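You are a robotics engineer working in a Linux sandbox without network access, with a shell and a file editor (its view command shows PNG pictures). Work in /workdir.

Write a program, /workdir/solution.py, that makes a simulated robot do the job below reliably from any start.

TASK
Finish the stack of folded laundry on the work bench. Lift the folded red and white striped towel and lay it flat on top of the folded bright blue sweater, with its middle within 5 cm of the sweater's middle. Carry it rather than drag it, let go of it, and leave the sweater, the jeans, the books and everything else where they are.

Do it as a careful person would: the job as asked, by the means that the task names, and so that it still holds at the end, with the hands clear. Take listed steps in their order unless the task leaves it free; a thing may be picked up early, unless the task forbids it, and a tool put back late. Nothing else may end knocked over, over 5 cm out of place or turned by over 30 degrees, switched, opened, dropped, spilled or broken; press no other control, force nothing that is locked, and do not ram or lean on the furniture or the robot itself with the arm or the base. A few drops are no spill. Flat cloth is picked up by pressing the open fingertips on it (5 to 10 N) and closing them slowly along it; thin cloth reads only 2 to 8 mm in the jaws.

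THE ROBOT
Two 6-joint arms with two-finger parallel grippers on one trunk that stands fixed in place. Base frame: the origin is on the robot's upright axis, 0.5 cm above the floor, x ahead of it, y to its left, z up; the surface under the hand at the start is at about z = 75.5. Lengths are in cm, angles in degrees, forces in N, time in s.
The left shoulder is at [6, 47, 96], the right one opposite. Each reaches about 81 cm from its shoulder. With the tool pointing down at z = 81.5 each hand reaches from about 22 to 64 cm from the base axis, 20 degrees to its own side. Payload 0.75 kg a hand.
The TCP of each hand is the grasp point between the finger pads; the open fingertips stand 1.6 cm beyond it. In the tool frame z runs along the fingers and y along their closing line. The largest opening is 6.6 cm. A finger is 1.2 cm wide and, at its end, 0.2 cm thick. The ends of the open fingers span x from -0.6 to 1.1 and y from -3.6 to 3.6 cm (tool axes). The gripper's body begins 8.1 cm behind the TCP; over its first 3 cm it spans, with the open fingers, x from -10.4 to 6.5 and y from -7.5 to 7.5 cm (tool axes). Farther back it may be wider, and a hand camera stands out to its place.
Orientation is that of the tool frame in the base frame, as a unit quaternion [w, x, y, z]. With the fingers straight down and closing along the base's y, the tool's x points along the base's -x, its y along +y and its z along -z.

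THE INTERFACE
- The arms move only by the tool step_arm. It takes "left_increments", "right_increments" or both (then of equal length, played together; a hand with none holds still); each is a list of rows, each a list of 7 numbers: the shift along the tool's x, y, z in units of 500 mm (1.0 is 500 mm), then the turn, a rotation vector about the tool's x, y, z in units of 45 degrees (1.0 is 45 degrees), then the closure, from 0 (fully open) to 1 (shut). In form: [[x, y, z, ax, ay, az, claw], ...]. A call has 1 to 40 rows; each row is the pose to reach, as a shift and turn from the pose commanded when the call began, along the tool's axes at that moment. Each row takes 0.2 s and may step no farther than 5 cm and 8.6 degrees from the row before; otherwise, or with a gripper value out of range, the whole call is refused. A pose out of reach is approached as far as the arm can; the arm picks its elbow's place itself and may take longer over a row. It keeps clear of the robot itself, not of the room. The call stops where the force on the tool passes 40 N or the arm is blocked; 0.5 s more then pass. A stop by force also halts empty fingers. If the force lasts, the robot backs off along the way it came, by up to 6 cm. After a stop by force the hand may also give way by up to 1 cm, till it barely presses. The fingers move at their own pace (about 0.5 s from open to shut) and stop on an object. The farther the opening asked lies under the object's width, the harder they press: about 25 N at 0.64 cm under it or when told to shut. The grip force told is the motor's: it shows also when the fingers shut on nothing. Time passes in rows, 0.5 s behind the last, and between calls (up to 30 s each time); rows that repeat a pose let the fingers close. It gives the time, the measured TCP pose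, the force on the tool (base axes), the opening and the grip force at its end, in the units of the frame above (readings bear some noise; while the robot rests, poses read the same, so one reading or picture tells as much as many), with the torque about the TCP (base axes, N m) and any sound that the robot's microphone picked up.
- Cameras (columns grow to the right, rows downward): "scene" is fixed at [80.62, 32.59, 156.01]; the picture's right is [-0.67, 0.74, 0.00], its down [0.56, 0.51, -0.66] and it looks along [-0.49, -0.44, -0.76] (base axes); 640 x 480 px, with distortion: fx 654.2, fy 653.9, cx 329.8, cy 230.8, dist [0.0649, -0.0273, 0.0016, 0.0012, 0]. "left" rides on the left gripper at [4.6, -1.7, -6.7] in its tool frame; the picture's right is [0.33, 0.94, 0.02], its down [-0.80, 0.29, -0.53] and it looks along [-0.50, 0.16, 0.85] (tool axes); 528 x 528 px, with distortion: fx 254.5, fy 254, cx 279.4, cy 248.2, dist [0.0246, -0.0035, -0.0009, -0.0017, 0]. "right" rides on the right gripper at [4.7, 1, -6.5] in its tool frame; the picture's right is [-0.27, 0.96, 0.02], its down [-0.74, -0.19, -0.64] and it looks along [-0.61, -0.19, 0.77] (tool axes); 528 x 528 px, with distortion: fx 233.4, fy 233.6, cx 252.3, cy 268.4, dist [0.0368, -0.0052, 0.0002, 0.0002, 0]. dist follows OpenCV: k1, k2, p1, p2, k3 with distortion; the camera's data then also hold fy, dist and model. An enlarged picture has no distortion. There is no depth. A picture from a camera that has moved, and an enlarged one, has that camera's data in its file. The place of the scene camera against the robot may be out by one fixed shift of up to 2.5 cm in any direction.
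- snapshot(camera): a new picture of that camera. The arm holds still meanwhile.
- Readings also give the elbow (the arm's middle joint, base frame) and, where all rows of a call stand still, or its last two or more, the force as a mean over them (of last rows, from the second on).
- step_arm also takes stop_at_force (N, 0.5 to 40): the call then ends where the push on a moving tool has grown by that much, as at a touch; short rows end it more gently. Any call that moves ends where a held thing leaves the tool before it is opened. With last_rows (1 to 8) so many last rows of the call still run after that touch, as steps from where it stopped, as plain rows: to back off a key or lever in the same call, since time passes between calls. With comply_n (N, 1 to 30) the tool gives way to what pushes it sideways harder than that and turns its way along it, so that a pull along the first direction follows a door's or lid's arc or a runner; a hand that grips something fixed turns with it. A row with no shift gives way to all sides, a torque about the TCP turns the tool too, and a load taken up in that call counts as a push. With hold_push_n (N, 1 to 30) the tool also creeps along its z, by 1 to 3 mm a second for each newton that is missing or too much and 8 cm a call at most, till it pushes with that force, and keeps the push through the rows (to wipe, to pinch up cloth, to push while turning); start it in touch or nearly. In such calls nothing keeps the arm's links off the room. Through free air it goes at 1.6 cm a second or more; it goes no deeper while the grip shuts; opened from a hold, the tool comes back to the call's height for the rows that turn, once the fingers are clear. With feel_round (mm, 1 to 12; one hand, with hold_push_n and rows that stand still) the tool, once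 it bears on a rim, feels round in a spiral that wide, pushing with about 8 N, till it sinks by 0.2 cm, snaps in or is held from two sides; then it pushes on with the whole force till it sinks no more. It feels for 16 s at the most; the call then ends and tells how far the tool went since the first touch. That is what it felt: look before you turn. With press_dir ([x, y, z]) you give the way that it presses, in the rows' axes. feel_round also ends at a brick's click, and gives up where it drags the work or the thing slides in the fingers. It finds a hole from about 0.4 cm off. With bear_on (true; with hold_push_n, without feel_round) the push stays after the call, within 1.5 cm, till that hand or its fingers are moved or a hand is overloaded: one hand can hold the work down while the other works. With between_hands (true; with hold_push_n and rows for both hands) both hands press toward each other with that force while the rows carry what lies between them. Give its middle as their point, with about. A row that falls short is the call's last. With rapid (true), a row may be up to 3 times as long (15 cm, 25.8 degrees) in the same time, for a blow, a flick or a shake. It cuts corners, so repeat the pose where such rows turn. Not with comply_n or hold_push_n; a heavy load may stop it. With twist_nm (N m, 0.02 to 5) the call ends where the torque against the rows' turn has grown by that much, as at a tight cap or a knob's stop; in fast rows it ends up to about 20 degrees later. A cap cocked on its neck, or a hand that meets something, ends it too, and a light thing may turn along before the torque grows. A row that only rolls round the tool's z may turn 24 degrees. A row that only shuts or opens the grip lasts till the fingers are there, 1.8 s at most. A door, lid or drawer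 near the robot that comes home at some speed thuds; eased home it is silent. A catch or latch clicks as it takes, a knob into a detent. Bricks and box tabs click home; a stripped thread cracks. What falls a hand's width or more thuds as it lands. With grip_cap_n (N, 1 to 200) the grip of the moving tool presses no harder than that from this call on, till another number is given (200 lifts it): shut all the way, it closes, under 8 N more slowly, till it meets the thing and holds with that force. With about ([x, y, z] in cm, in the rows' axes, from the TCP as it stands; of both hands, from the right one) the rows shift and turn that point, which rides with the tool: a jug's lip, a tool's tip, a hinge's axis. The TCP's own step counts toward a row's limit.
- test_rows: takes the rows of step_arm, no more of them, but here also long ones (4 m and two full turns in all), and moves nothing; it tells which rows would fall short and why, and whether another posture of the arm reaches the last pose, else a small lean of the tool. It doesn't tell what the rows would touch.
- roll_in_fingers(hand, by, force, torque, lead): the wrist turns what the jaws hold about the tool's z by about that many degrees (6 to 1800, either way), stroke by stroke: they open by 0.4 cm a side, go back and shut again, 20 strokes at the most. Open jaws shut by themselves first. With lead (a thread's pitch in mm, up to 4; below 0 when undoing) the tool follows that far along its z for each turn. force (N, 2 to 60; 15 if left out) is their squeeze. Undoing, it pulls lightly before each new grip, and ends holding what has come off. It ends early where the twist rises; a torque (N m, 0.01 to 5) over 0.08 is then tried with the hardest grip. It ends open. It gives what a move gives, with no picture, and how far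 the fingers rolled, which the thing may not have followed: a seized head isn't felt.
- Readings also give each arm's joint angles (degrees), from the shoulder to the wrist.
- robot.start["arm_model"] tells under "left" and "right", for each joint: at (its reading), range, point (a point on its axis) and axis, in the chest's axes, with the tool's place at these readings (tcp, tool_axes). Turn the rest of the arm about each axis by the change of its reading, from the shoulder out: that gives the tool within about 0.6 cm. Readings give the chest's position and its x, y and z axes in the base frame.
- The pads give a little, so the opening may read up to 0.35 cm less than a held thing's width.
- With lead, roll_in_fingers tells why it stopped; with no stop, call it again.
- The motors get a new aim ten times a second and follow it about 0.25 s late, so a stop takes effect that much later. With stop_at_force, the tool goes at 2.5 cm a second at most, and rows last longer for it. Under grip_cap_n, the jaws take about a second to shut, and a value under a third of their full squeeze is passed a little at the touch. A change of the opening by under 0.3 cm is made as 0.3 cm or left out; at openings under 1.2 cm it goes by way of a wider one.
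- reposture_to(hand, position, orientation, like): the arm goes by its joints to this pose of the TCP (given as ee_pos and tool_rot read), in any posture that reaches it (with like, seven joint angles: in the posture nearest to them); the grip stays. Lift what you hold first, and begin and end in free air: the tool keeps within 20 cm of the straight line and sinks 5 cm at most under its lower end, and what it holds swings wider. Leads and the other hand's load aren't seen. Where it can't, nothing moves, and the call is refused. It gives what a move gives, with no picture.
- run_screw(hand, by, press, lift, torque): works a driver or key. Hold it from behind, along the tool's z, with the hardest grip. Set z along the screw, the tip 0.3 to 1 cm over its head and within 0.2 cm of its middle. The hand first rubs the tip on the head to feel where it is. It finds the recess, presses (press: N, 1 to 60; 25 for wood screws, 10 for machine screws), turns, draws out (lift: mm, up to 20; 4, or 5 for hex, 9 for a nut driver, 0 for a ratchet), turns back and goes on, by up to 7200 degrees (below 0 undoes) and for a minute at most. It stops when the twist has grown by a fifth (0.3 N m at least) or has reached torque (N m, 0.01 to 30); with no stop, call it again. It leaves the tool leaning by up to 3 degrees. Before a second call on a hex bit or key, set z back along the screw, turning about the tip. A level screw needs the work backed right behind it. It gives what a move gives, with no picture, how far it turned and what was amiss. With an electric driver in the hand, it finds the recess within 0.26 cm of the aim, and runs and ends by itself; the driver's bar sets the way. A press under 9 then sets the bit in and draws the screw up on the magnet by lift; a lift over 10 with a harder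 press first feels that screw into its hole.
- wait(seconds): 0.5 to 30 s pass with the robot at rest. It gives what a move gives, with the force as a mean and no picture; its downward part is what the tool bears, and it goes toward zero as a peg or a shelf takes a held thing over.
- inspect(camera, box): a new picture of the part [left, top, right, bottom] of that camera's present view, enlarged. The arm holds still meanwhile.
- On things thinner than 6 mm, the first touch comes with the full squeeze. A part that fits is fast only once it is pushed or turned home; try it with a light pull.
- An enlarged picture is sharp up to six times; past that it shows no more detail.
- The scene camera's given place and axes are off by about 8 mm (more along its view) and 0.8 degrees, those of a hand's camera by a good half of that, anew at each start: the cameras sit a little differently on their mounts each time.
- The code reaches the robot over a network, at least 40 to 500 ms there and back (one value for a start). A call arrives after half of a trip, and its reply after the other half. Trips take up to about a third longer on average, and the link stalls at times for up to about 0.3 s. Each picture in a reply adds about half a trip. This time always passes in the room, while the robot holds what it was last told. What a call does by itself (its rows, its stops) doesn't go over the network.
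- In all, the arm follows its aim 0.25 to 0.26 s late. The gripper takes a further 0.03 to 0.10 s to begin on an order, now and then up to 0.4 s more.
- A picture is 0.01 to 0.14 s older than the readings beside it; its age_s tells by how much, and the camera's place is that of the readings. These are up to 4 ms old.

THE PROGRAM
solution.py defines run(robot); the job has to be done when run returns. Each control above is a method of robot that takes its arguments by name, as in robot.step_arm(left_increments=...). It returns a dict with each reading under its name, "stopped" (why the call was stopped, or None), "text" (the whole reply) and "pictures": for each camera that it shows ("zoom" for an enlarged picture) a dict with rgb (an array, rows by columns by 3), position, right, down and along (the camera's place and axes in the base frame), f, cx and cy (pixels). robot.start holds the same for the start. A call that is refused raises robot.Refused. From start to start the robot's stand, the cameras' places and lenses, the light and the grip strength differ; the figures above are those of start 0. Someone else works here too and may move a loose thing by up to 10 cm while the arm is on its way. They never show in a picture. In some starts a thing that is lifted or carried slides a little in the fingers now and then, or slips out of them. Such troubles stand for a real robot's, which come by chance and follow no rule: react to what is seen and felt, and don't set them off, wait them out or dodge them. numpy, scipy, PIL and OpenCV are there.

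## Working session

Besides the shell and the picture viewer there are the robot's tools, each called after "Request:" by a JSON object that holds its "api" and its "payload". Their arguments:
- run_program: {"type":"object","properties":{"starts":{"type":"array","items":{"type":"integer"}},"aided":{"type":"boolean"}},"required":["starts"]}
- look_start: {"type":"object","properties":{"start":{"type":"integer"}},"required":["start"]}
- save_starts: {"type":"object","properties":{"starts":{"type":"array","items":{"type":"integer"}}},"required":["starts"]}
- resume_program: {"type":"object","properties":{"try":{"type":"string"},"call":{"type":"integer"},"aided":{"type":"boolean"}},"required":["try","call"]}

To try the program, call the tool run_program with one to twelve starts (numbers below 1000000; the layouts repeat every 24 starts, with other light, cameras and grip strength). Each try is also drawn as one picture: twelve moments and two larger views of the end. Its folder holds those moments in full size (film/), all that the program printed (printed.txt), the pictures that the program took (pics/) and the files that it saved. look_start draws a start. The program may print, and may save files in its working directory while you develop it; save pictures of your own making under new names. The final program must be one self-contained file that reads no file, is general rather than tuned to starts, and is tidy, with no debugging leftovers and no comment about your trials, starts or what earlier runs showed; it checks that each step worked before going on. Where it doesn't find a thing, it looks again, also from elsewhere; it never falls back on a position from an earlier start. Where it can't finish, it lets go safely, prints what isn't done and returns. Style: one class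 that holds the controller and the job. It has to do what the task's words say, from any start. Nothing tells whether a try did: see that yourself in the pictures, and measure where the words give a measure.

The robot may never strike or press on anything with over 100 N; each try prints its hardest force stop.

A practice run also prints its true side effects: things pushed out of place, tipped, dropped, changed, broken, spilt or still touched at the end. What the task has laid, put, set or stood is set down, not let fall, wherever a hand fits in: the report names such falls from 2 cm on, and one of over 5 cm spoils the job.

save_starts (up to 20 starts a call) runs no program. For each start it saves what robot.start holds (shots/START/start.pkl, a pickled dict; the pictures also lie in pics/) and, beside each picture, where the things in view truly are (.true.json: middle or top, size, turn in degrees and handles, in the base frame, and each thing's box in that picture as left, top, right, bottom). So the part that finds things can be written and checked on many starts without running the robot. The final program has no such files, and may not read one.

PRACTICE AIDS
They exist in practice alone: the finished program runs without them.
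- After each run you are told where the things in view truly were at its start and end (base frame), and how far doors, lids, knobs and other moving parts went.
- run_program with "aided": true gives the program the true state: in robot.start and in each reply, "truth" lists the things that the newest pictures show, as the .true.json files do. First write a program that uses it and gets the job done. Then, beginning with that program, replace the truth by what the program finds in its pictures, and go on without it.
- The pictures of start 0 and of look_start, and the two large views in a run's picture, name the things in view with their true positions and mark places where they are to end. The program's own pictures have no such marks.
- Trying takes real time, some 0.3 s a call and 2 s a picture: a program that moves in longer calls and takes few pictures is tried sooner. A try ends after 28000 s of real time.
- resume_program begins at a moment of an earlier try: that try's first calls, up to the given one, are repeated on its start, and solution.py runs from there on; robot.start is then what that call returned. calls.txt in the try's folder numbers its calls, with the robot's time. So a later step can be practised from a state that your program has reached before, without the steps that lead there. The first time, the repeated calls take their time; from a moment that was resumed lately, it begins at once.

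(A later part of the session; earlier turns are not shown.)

```bash
cd /workdir && cmp solution.py dev/final.py && wc solution.py && cat solution.py
```

```text
  902  5336 45904 solution.py
"""Carry the striped towel from its pile of books onto the blue sweater.

The towel overhangs the books, so the left hand takes it by that edge with the jaws one above
the other. Towel and books are modelled as level boxes, which are fitted to the hand camera's
pictures together with the error of each camera pose; the same errors correct the hand's aim.
Lengths are in cm. Angles are in degrees, except inside boxes and pose errors (radians).
"""
from itertools import cycle, product
from types import SimpleNamespace

import cv2
import numpy as np
from scipy.linalg import block_diag
from scipy.ndimage import map_coordinates
from scipy.spatial.transform import Rotation

UP = np.array([0.0, 0.0, 1.0])
TOLERANCE = 5.0  # between the middles of towel and sweater
ATTEMPTS = 5
SURVEY_TURNS = (0, 12, -8)  # so that each new survey looks from elsewhere

# The arms.
SHOULDERS = {"left": np.array([6.0, 47.0, 96.0]), "right": np.array([6.0, -47.0, 96.0])}
UPPER_ARM = np.array([5.95, 0.0, 30.0])
FOREARM = 30.0
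WRIST_TO_TCP = 20.0
WRIST_REACH = 59.6
WORKSPACE_MIDDLE = np.array([40.0, 25.0, 76.0])  # at about bench height
JOINT_SPREAD = np.array([0.8, 0.3, 0.3, 3.0, 2.0, 2.0])  # between a joint's reading and its true angle
# How far the two shoulder joints and the elbow stay behind their aims, as their angles fall and rise.
USUAL_TRAILS = ((-0.2, 0.2), (-1.5, 0.5), (-0.5, 0.5))
TRAIL_LIMITS = ((-0.8, 0.8), (-3.5, 1.1), (-1.5, 1.3))

# The hand, in its tool frame.
FULL_OPENING = 6.6
HOLDING_OPENING = 1.0
OPENING_STEP = 0.6
LOWER_TIP = np.array([0.3, 3.3, 1.6])
CAMERA_PLACE = np.array([5.0, -1.4, -6.8])
CLEAR_SIGHT = np.array([-0.33, 0.12, 0.936])  # from the camera past the fingers
FINGER_OUTLINES = (np.array([[-0.95, 3.3, -2], [-0.2, 3.3, 1.6], [0.8, 3.3, 1.6], [1.55, 3.7, -1]]),
                   np.array([[0.8, -3.3, 1.6], [-0.18, -3.3, 1.6], [-0.47, -3.3, -2]]))
UPPER_FINGER_BACK = np.array([1.7, -4.6, -1])
GRIP_SHOVE = 1.2  # the slanted jaws push the towel ahead as they shut

# The things. A box is [x, y, top, yaw, length, width, height].
TOP, YAW, LENGTH, WIDTH, HEIGHT = range(2, 7)
SIZE = slice(LENGTH, None)
FITTED = ("towel", "books")
USUAL_SIZE = {"towel": (15.5, 15.5, 1.0), "books": (18.2, 12.8, 12.0), "sweater": (32.0, 26.0, 6.0)}
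SIZE_SPREAD = {"towel": (1.0, 1.0, 0.1), "books": (0.3, 0.2, 0.2)}
OUTLINE_NOISE = {"towel": 0.3, "books": 0.1}
USUAL_TOP = {"towel": 13.15, "books": 12.0, "sweater": 9.0}  # above the bench
SWEATER_OUTLINE_LEVEL = 2.3  # above the bench; seen aslant, the outline takes in the stack's side
BOOK_COUNT = 4
EDGE_DIRECTIONS = 18


# ---------------------------------------------------------------- geometry

def heading(azimuth):
    return np.array([np.cos(np.radians(azimuth)), np.sin(np.radians(azimuth)), 0.0])


def azimuth_of(vector):
    return np.degrees(np.arctan2(vector[1], vector[0]))


def unit(vectors):
    return vectors / np.maximum(np.linalg.norm(vectors, axis=-1, keepdims=True), 1e-9)


def turn(rotation_vector):
    return Rotation.from_rotvec(rotation_vector).as_matrix()


def angle_between(a, b):
    return np.degrees(Rotation.from_matrix(a.T @ b).magnitude())


def tool_axes(azimuth, pitch):
    """Fingers pointing to `azimuth` and `pitch` below level, one jaw above the other."""
    along = np.cos(np.radians(pitch)) * heading(azimuth) - np.sin(np.radians(pitch)) * UP
    side = heading(azimuth - 90)
    return np.column_stack([side, np.cross(along, side), along])


def straight_line(start, end, step, turn_step):
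    """Evenly spaced poses after `start` up to `end`."""
    (origin, axes), (position, tool) = start, end
    rotation = Rotation.from_matrix(tool @ axes.T).as_rotvec()
    count = 1 + int(max(np.linalg.norm(position - origin) / step, angle_between(axes, tool) / turn_step))
    return [(origin + share * (position - origin), turn(share * rotation) @ axes)
            for share in np.arange(1, count + 1) / count]


def joints_for(position, tool):
    """The left arm's six joint angles for a pose; out of reach, the elbow comes out straight."""
    wrist = position - WRIST_TO_TCP * tool[:, 2] - SHOULDERS["left"]
    upper, crank = np.linalg.norm(UPPER_ARM), np.arctan2(UPPER_ARM[0], UPPER_ARM[2])
    bend = np.arccos(np.clip((wrist @ wrist - upper ** 2 - FOREARM ** 2) / (2 * upper * FOREARM), -1, 1))
    swing = np.arctan2(wrist[1], wrist[0])
    lean = (np.arctan2(np.hypot(*wrist[:2]), wrist[2])
            - np.arctan2(FOREARM * np.sin(bend), upper + FOREARM * np.cos(bend)))
    rest = Rotation.from_euler("ZY", [swing, lean + bend]).as_matrix().T @ tool
    return np.degrees([swing, lean - crank, bend + crank, np.arctan2(rest[1, 2], rest[0, 2]),
                       np.arccos(np.clip(rest[2, 2], -1, 1)), np.arctan2(rest[2, 1], -rest[2, 0])])


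def pose_at(joints):
    swing, lean, elbow, *wrist = np.radians(joints)
    upper = Rotation.from_euler("ZY", [swing, lean]).as_matrix()
    fore = Rotation.from_euler("ZY", [swing, lean + elbow]).as_matrix()
    tool = fore @ Rotation.from_euler("ZYZ", wrist).as_matrix()
    return SHOULDERS["left"] + upper @ UPPER_ARM + FOREARM * fore[:, 2] + WRIST_TO_TCP * tool[:, 2], tool


def hand_pose(position, tool):
    """A pose of the left hand, with how it shifts and turns per degree of each joint."""
    joints = joints_for(position, tool)
    origin, axes = pose_at(joints)
    columns = [np.r_[place - origin, Rotation.from_matrix(nudged @ axes.T).as_rotvec()]
               for place, nudged in map(pose_at, joints + np.eye(6))]
    return SimpleNamespace(pivot=position, tool=tool, jacobian=np.column_stack(columns))


def box_points(box, places):
    """Points of a box from places in its own units: x, y in -0.5..0.5 and z in -1..0."""
    return box[:3] + (places * box[SIZE]) @ turn(box[YAW] * UP).T


def crossing(box, origins, direction):
    """Distances along level rays at which they enter (far off if never) and leave a box's footprint."""
    axes = turn(box[YAW] * UP)[:, :2]
    sides = np.array([-0.5, 0.5])[:, None, None] * box[[LENGTH, WIDTH]]
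    bounds = (sides - (origins - box[:3]) @ axes) / (direction @ axes + 1e-9)
    entry, leave = bounds.min(0).max(1), bounds.max(0).min(1)
    return np.where(entry < leave, entry, 1e3), leave


def visible_edges(name, box, eye):
    """Places on a box, and directions there: the outline of cloth, edges and seams of books."""
    corners = np.array([[0.5, -0.5, 0], [0.5, 0.5, 0], [-0.5, 0.5, 0], [-0.5, -0.5, 0]])
    sides = [(corners[i], corners[(i + 1) % 4]) for i in range(4)]
    axes = turn(box[YAW] * UP)
    facing = [unit(eye - box_points(box, (a + b - UP) / 2)) @ axes @ (a + b) for a, b in sides]
    edges = []  # both ends, and how much the edge counts
    for i, (a, b) in enumerate(sides):
        edges.append((a - UP, b - UP, 1) if name != "books" and facing[i] > 0 else (a, b, 1))
        if name == "books":
            edges += [(a - drop * UP, b - drop * UP, np.clip(2 * facing[i] - 0.2, 0, 1))
                      for drop in np.arange(1, BOOK_COUNT + 1) / BOOK_COUNT]
            edges.append((a, a - UP, 1.5 * (max(facing[i], facing[i - 1]) > 0)))
    counts = [round(weight * np.linalg.norm((b - a) * USUAL_SIZE[name]) / 1.3) for a, b, weight in edges]
    places = [np.linspace(a, b, count + 2)[1:-1] for (a, b, _), count in zip(edges, counts)]
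    return np.concatenate(places), np.repeat([b - a for a, b, _ in edges], counts, axis=0)


# ---------------------------------------------------------------- pictures

def morph(image, operation, radius):
    disc = cv2.getStructuringElement(cv2.MORPH_ELLIPSE, (2 * max(1, round(radius)) + 1,) * 2)
    if image.dtype == bool:
        return cv2.morphologyEx(image.astype(np.uint8), operation, disc) > 0
    return cv2.morphologyEx(image, operation, disc)


def largest_blob(mask):
    count, labels, stats, _ = cv2.connectedComponentsWithStats(mask.astype(np.uint8))
    return labels == 1 + np.argmax(stats[1:, cv2.CC_STAT_AREA]) if count > 1 else mask


def sample(image, pixels, outside=0.0):
    return map_coordinates(image, [pixels[..., 1], pixels[..., 0]], float, order=1, cval=outside)


def make_view(picture):
    """An undistorted picture in log colours, with its camera."""
    height, width = picture["rgb"].shape[:2]
    lens = np.array([[picture["f"], 0, picture["cx"]],
                     [0, picture.get("fy", picture["f"]), picture["cy"]], [0, 0, 1.0]])
    distortion = np.array(picture.get("dist", np.zeros(5)), float)
    u, v = cv2.initUndistortRectifyMap(lens, distortion, None, lens, (width, height), cv2.CV_32FC1)
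    rgb = cv2.remap(np.float32(picture["rgb"]), u, v, cv2.INTER_LINEAR, borderMode=cv2.BORDER_REPLICATE)
    axes = Rotation.from_matrix([picture["right"], picture["down"], picture["along"]]).as_matrix()
    eye = np.array(picture["position"], float)
    return SimpleNamespace(colours=np.log(cv2.GaussianBlur(rgb, (0, 0), 0.7) + 8), lens=lens,
                           axes=axes, eye=eye, pivot=eye, tool=None, error=np.zeros(6), cues={},
                           hidden=(u < 3) | (v < 3) | (u > width - 4) | (v > height - 4))


def camera_of(view):
    """Projection matrix and place of a view's camera, with its pose error made good."""
    rotation = turn(view.error[3:])
    return (view.lens @ view.axes @ rotation.T,
            view.pivot + view.error[:3] + rotation @ (view.eye - view.pivot))


def project(matrix, eye, points):
    rays = (points - eye) @ matrix.T
    return rays[..., :2] / np.maximum(rays[..., 2:], 0.1)


def normals_of(tangents):
    return unit(tangents[..., ::-1] * [1, -1])


def find_camera_shift(view):
    """How far the hand's camera sits from its given place (tool axes), by the fingers' outlines.

    Returns that shift and how well the outlines then match (up to 1).
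    """
    matrix, eye = view.lens @ view.axes @ view.tool, (view.eye - view.pivot) @ view.tool
    brightness = cv2.GaussianBlur(view.colours.max(2), (0, 0), 1)
    segments = np.concatenate([np.stack([outline[:-1], outline[1:]], 1) for outline in FINGER_OUTLINES])
    grid = np.array(list(product(range(-11, 12), repeat=3))) * [1, 1, 2] @ view.axes @ view.tool
    shift = np.zeros(3)
    for step in (0.1, 0.015):
        shifts = shift + step * grid
        ends = project(matrix, (eye + shifts)[:, None, None], segments)
        tangents = ends[:, :, 1:] - ends[:, :, :1]
        pixels = ends[:, :, :1] + np.linspace(0.15, 0.85, 6)[:, None] * tangents
        outward = 1.5 * normals_of(tangents)
        contrast = sample(brightness, pixels + outward) - sample(brightness, pixels - outward)
        scores = np.tanh(3 * contrast).mean((1, 2)) - 0.03 * (shifts ** 2).sum(1)
        shift = shifts[np.argmax(scores)]
    return shift, scores.max()


def hide_fingers(view):
    cover = np.zeros(view.hidden.shape, np.uint8)
    lower, upper = FINGER_OUTLINES
    for finger in (lower, np.vstack([UPPER_FINGER_BACK, upper])):
        outline = project(view.lens @ view.axes, view.eye, view.pivot + finger @ view.tool.T)
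        outline[[0, -1]] += 900 * unit(outline[[0, -1]] - outline[[1, -2]])
        cv2.fillPoly(cover, [outline.round().astype(np.int32)], 1)
    view.hidden = view.hidden | morph(cover > 0, cv2.MORPH_DILATE, 4)


def top_view(view, centre, reach, scale):
    """The level of `centre`, up to `reach` around it, drawn from above at `scale` pixels to the cm.

    Returns its colours and the warp that leads back into the picture.
    """
    matrix, eye = camera_of(view)
    warp = matrix @ np.column_stack([[1 / scale, 0, 0], [0, 1 / scale, 0], centre - [reach, reach, 0] - eye])
    size = (round(2 * reach * scale),) * 2
    colours = cv2.warpPerspective(view.colours, warp, size, flags=cv2.INTER_LINEAR | cv2.WARP_INVERSE_MAP)
    rows, columns = np.indices(size)
    behind_camera = warp[2, 0] * columns + warp[2, 1] * rows + warp[2, 2] < 1
    colours[behind_camera] = 0
    return colours, warp


def towel_mask(colours, scale):
    """The red and white striped patch in a top view, or None."""
    red, green, blue = cv2.split(colours)
    redness = red - green
    reds = morph(redness, cv2.MORPH_CLOSE, 1.1 * scale)
    whites = morph(redness, cv2.MORPH_OPEN, 1.8 * scale)
    contrast = morph(green, cv2.MORPH_CLOSE, 1.8 * scale) - morph(green, cv2.MORPH_OPEN, 1.1 * scale)
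    striped = (reds - whites > 0.45) & (whites < 0.35) & (contrast > 0.45)
    core = largest_blob(morph(striped, cv2.MORPH_OPEN, 2.2 * scale))
    if core.sum() < 30 * scale ** 2:
        return None
    stripes = core & (redness >= np.median(redness[core]))
    alike = ((redness > 0.68 * np.median(redness[stripes]))
             & (abs(green - blue - np.median((green - blue)[stripes])) < 0.28)
             & (red > np.median(red[stripes]) - 1.2))
    mask = morph(alike & morph(core, cv2.MORPH_DILATE, 5 * scale) | core, cv2.MORPH_CLOSE, 1.1 * scale)
    return largest_blob(morph(mask, cv2.MORPH_OPEN, 0.8 * scale))


def sweater_mask(colours, scale):
    """The large bright blue patch in a top view, or None."""
    red, green, blue = cv2.split(cv2.GaussianBlur(colours, (0, 0), 0.2 * scale))
    blueness = blue - red
    core = largest_blob(morph((blueness > 0.33) & (blue - green > 0.08), cv2.MORPH_OPEN, 1.5 * scale))
    if core.sum() < 200 * scale ** 2:
        return None
    patch = largest_blob(morph(blueness > 0.45 * np.median(blueness[core]), cv2.MORPH_OPEN, scale))
    hull = cv2.convexHull(cv2.findNonZero(patch.astype(np.uint8)))
    return cv2.fillConvexPoly(patch.astype(np.uint8), hull, 1) > 0


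def find_cloth(view, name, centre, reach, scale=5):
    """Look for the towel or the sweater on the level of `centre`, up to `reach` around it.

    Returns its rough box, its mask in the picture and the share of it that shows, or None.
    """
    colours, warp = top_view(view, centre, reach, scale)
    mask = (towel_mask if name == "towel" else sweater_mask)(colours, scale)
    if mask is None:
        return None
    middle, sides, angle = cv2.minAreaRect(cv2.findNonZero(mask.astype(np.uint8)))
    yaw = np.radians(angle if sides[0] >= sides[1] else angle + 90)
    box = np.r_[centre[:2] - reach + np.divide(middle, scale), centre[2], yaw, USUAL_SIZE[name]]
    mask_in_picture = cv2.warpPerspective(np.float32(mask), warp, view.hidden.shape[::-1])
    return SimpleNamespace(box=box, mask=cv2.GaussianBlur(mask_in_picture, (0, 0), 1),
                           share=mask.sum() / scale ** 2 / (box[LENGTH] * box[WIDTH]))


def sweater_rim(view, centre, reach, scale):
    """A top view of the directions in which blue cloth borders on something of a warm colour."""
    red, _, blue = cv2.split(top_view(view, centre, reach, scale)[0])
    cloth = morph(blue - red > 0.2, cv2.MORPH_OPEN, scale)
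    ground = morph(red - blue > 0.2, cv2.MORPH_OPEN, scale)
    slopes = np.dstack(np.gradient(cv2.GaussianBlur(np.float32(cloth), (0, 0), 0.5 * scale)))
    return slopes * morph(ground, cv2.MORPH_DILATE, 2 * scale)[..., None]
< truncated lines 312-606 >
...ning is None else opening, len(aims))
        openings = OPENING_STEP * np.round(openings / OPENING_STEP)
        self.opening = openings[-1]
        self.command([(*aim, width) for aim, width in zip(aims[1:], openings[1:])])
        trail = joints_for(*aims[-1]) - joints_for(*self.read_pose())
        for joint, way in ways.items():
            self.trails[joint, way] = np.clip(trail[joint], *TRAIL_LIMITS[joint])

    def swing(self, position, tool):
        """Move the left arm evenly in its joints, never lower than the lower end of the way."""
        start, end = joints_for(*self.read_pose()), joints_for(position, tool)
        for count in range(3, 200):
            poses = [pose_at(joints) for joints in np.linspace(start, end, count)]
            if all(len(straight_line(a, b, 3, 7)) == 1 for a, b in zip(poses, poses[1:])):
                break
        floor = [-np.inf, -np.inf, min(poses[0][0][2], position[2])]
        self.follow([(np.maximum(place, floor), axes) for place, axes in poses[1:]])

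    def reach(self, position, tool, step=1.0, opening=None, tolerance=0.3):
        """Move the left hand along a straight line, `step` cm a row, till the readings show it there."""
        for _ in range(5):
            self.follow(straight_line(self.read_pose(), (position, tool), step, 3), opening)
            miss = np.linalg.norm(position - self.read_pose()[0])
            if miss < tolerance:
                break
        if miss > tolerance + 1:
            raise RuntimeError("the hand does not get where it should")

    def reading_for(self, tip, azimuth, pitch, opening=FULL_OPENING):
        """What the left hand has to read for its lower fingertip to be truly at `tip`."""
        true_tool = tool = tool_axes(azimuth, pitch)
        true_position = position = tip - tool @ (LOWER_TIP * [1, opening / FULL_OPENING, 1])
        for _ in range(2):
            error, _ = expected_error(self.views, hand_pose(position, tool))
            position, tool = true_position - error[:3], turn(-error[3:]) @ true_tool
        return position, tool

    def shut_jaws(self):
        openings, self.opening = np.r_[np.linspace(self.opening, 0, 9), 0, 0], 0.0
        self.command([(*self.aims["left"], opening) for opening in openings])

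    def clear_right_hand(self):
        """Draw the right hand in toward its shoulder if it hangs near the towel."""
        position, tool = self.aims["right"]
        outward = (position - SHOULDERS["right"]) * [1, 1, 0]
        if np.linalg.norm((position - self.boxes["towel"][:3])[:2]) < 40 and np.linalg.norm(outward) > 26:
            poses = straight_line((position, tool), (position - outward + 24 * unit(outward), tool), 2.5, 3)
            self.command([(*pose, FULL_OPENING) for pose in poses], "right")

    def back_off(self):
        """Open the jaws and, if the hand is down among the things, draw it back and up."""
        position, tool = self.read_pose()
        self.follow([(position, tool)] * 5, FULL_OPENING)
        if self.views and position[2] < self.boxes["towel"][TOP] + 6:
            position = position - 4 * unit(tool[:, 2] * [1, 1, 0])
            self.reach(position + 0.5 * UP, tool, step=2, tolerance=2)
            self.reach(position + 9 * UP, tool, step=1.5, tolerance=2)

    # Looking

    def take_view(self, camera):
        view = make_view(self.robot.snapshot(camera=camera)["pictures"][camera])
        if camera == "left":
            vars(view).update(vars(hand_pose(*self.read_pose())))
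            looks_down = view.tool[2, 2] < -0.9
            if looks_down:
                shift, score = find_camera_shift(view)
                if score > self.shift_score:
                    self.camera_shift, self.shift_score = shift, score
            view.eye = view.eye + view.tool @ self.camera_shift
            hide_fingers(view)
        return view

    def toward_towel(self):
        return azimuth_of(self.boxes["towel"] - self.boxes["sweater"])

    def over_sweater(self, level=USUAL_TOP["sweater"]):
        """The point at the sweater's middle that lies `level` above the bench."""
        bench = self.boxes["books"][TOP] - self.boxes["books"][HEIGHT]
        return np.r_[self.boxes["sweater"][:2], bench + level]

    def find_roughly(self):
        """Find towel and sweater afresh, if need be with the hand raised and swung to other places."""
        self.views, self.boxes, self.grip = [], {}, None
        for swing in (None, -60, -25, 10, 45):
            if swing is not None:
                self.swing(*pose_at([swing, 5, 65, 0, 85, -90]))
            for camera in ("scene", "left"):
                view = self.take_view(camera)
                for name in {"towel", "sweater"} - set(self.boxes):
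                    found = find_cloth(view, name, WORKSPACE_MIDDLE + USUAL_TOP[name] * UP, 80, scale=4)
                    if found:
                        self.boxes[name] = found.box
            if len(self.boxes) == 2:
                self.boxes["books"] = np.r_[self.boxes["towel"][:4], USUAL_SIZE["books"]]
                return
        raise RuntimeError("the towel or the sweater is nowhere to be seen")

    def look_at(self, name, azimuth, pitch, distance):
        """Get a view that has the towel or the sweater in its middle, and note where that cloth lies."""
        for _ in range(3):
            target = self.boxes[name][:3]
            self.swing(*plan_look(target, azimuth, pitch, distance))
            view = self.take_view("left")
            found = find_cloth(view, name, target, 40)
            if found:
                self.boxes[name], view.cues[name] = found.box, found.mask
            if not found or found.share < 0.5:
                azimuth, pitch, distance = azimuth + 10, pitch + 5, distance + 5
            elif np.linalg.norm(found.box[:3] - target) < 0.3 * found.box[LENGTH] + 1.5:
                return view
        raise RuntimeError(f"the hand's camera does not find the {name}")

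    def survey(self):
        """Look at the sweater from above, and measure towel and books from two sides."""
        azimuth = self.toward_towel() + next(self.survey_turns)
        self.overview = self.look_at("sweater", azimuth + 25, pitch=75, distance=42)
        self.scene = self.take_view("scene")
        for aside, pitch, distance in ((40, 45, 30), (0, 27, 27)):
            self.views.append(self.look_at("towel", azimuth + aside, pitch, distance))
            fit(self.views, self.boxes, ["towel"], spans=(3, 2, 1, 0.5))
        for view in self.views:
            view.cues["books"] = edge_maps(view)
        for _ in range(2):
            errors = [view.error for view in self.views]
            seeds = [({**self.boxes, "books": books}, errors)
                     for books in guess_books(self.views, self.boxes["towel"])]
            matched = best_fit(self.views, self.boxes, seeds, spans=(0.4, 0.3, 0.2, 0.1, 0))
        self.check_match(matched)

    def look_closely(self):
        """Refine the fit, and with it the hand's aim, by a picture from where the hand is."""
        view = self.take_view("left")
        view.error, doubt = expected_error(self.views, view)
        found = find_cloth(view, "towel", self.boxes["towel"][:3], 30)
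        if not found:
            raise RuntimeError("the towel is no longer where it was")
        view.cues["towel"] = found.mask
        view.cues["books"] = edge_maps(view)
        errors = [earlier.error for earlier in self.views]
        guesses = [view.error, *self.random.multivariate_normal(view.error, doubt, 5)]
        self.views.append(view)
        seeds = [(dict(self.boxes), errors + [guess]) for guess in guesses]
        self.check_match(best_fit(self.views, self.boxes, seeds, spans=(0.5, 0.3, 0.2, 0.1, 0)))

    def check_match(self, matched):
        """Make sure that the newest view bears the fit out."""
        if towel_overlap(self.views[-1], self.boxes["towel"]) < 0.7:
            raise RuntimeError("the towel does not lie as measured")
        edges = matched[len(self.views) - 1, "books"]
        if edges.sum() < 5 + 0.45 * len(edges):
            raise RuntimeError("the books do not lie as measured")

    def measure_sweater(self):
        """Read the sweater's outline from the overview, with its pose error and the bench's height known."""
        self.overview.error, _ = expected_error(self.views, self.overview)
        found = find_cloth(self.overview, "sweater", self.over_sweater(SWEATER_OUTLINE_LEVEL), 40)
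        if not found:
            raise RuntimeError("the sweater does not show from above")
        self.boxes["sweater"] = found.box

    def track_sweater(self):
        """The middle of the sweater's top, with any move since the survey that the fixed camera shows."""
        place = self.over_sweater()
        return place + sweater_shift(self.scene, self.take_view("scene"), place)

    def towel_is_on_sweater(self):
        """Look from above, and measure how far the towel's middle lies from the sweater's."""
        self.swing(self.overview.pivot, self.overview.tool)
        view = self.take_view("left")
        view.error = self.overview.error
        middle = self.track_sweater() + self.boxes["towel"][HEIGHT] * UP
        found = find_cloth(view, "towel", middle, 50)
        self.towel_offset = np.linalg.norm(found.box[:3] - middle) if found else np.inf
        return self.towel_offset < self.boxes["sweater"][LENGTH] / 2

    # The steps

    def holds_towel(self):
        return self.opening == 0 and self.readings["left_width"] > 0.2

    def check_held(self):
        if not self.holds_towel():
            raise RuntimeError("the towel is not in the jaws")

    def grip_towel(self):
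        """Slide the lower finger under the overhanging edge and shut the jaws."""
        def pose(back, rise=0):
            tip = grip.tip - back * heading(grip.azimuth) + rise * UP
            return self.reading_for(tip, grip.azimuth, grip.pitch)

        offsets = np.arange(-7, 7.1, 0.25)
        grip = plan_grip(self.boxes, self.toward_towel() + np.arange(-20, 101, 5), offsets)
        self.swing(*pose(back=10, rise=5))
        self.look_closely()
        grip = plan_grip(self.boxes, [grip.azimuth], offsets)
        self.reach(*pose(back=6), tolerance=1)
        self.reach(*pose(back=3.5), step=0.5)
        self.look_closely()
        self.measure_sweater()
        grip = plan_grip(self.boxes, [grip.azimuth], np.array([grip.offset]))
        self.reach(*pose(back=0.5), step=0.5, tolerance=0.5)
        self.reach(*pose(back=0), step=0.2, tolerance=0.25)
        self.reach(*pose(back=0, rise=self.boxes["books"][TOP] - grip.tip[2]), step=0.4, tolerance=1)
        self.grip = grip
        self.shut_jaws()
        self.check_held()

    def carry_towel(self, place, azimuth):
        """Lift the towel clear of books and sweater, and bring its middle over `place`.

        Returns the spot under the lower fingertip, on the level of `place`.
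        """
        def pose(tip, facing):
            return self.reading_for(np.r_[tip[:2], height], facing, pitch=9, opening=HOLDING_OPENING)

        grip = self.grip
        height = max(self.boxes["books"][TOP] + 4.5, self.over_sweater()[2] + 7.5)
        shut_tip = grip.tip - tool_axes(grip.azimuth, grip.pitch)[:, 1] * (FULL_OPENING - HOLDING_OPENING) / 2
        to_middle = self.boxes["towel"][:3] - shut_tip + GRIP_SHOVE * heading(grip.azimuth)
        goal = place - turn(np.radians(azimuth - grip.azimuth) * UP) @ to_middle
        here, tool = self.read_pose()
        lifted, levelled = pose(here, azimuth_of(tool[:, 2]))
        self.reach(np.r_[here[:2], lifted[2]], levelled, step=0.7, tolerance=0.7)
        self.check_held()
        self.reach(*pose(goal, azimuth), step=1.5, tolerance=0.7)
        self.check_held()
        return np.r_[goal[:2], place[2]]

    def lay_towel(self, spot, azimuth):
        """Set the far edge down, lower the near edge on the lower finger and whisk that finger out."""
        def pose(back, height, pitch, opening=FULL_OPENING):
            return self.reading_for(spot - back * heading(azimuth) + height * UP, azimuth, pitch, opening)

        self.reach(*pose(back=0, height=3.0, pitch=14, opening=HOLDING_OPENING), tolerance=1)
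        lowering = ((0, 2.8, 24, 3.0), (0.2, 1.9, 40, 4.8), (0.7, 1.4, 58, FULL_OPENING))
        for back, height, pitch, opening in lowering:
            self.reach(*pose(back, height, pitch, opening), opening=opening, tolerance=0.7)
        for pitch in (70, 77, 82):
            self.reach(*pose(back=1.3, height=1.3, pitch=pitch), step=0.5, tolerance=1)
            self.reach(*pose(back=4.3, height=1.6, pitch=pitch), step=4.5, tolerance=1.5)
            if fingertip_is_clear(self.take_view("left")):
                self.reach(*pose(back=4.5, height=8, pitch=pitch), step=1.5, tolerance=2)
                return
        raise RuntimeError("the lower finger does not show clear of the towel")

    def lay_on_sweater(self):
        """Carry the towel over the sweater, follow the sweater if it has been moved, and lay it down."""
        toward = self.toward_towel()
        across = toward + (np.degrees(self.boxes["sweater"][YAW]) - toward) % 180 - 90
        spot = self.carry_towel(self.over_sweater(), across)
        place = self.track_sweater()
        if np.linalg.norm(place - self.over_sweater()) > 1:
            spot = self.carry_towel(place, across)
        self.lay_towel(spot, across)

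    def put_back(self):
        spot = self.carry_towel(self.boxes["books"][:3], self.grip.azimuth)
        self.lay_towel(spot, self.grip.azimuth)

    def stack_towel(self):
        """Do whatever is left of the job."""
        if not self.holds_towel():
            if self.grip and self.towel_is_on_sweater():
                return
            self.find_roughly()
            self.clear_right_hand()
            self.survey()
            self.grip_towel()
        self.lay_on_sweater()
        if not self.towel_is_on_sweater():
            raise RuntimeError("the towel does not show on the sweater")

    def attempt(self, step):
        """Run a step; returns whether it went through."""
        try:
            step()
        except (RuntimeError, self.robot.Refused) as trouble:
            print(f"Setback: {trouble}.")
            return False
        return True

    def run(self):
        for _ in range(ATTEMPTS):
            if self.attempt(self.stack_towel):
                break
            if not self.holds_towel():
                self.attempt(self.back_off)
        if self.holds_towel() and not self.attempt(self.put_back):
            self.attempt(self.back_off)
        if np.isinf(self.towel_offset):
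            print("Not done: the towel has not been seen lying on the sweater.")
        else:
            verdict = "Done" if self.towel_offset <= TOLERANCE else "Not done"
            print(f"{verdict}: the towel lies {self.towel_offset:.1f} cm from the sweater's middle.")


def run(robot):
    TowelStacker(robot).run()
```

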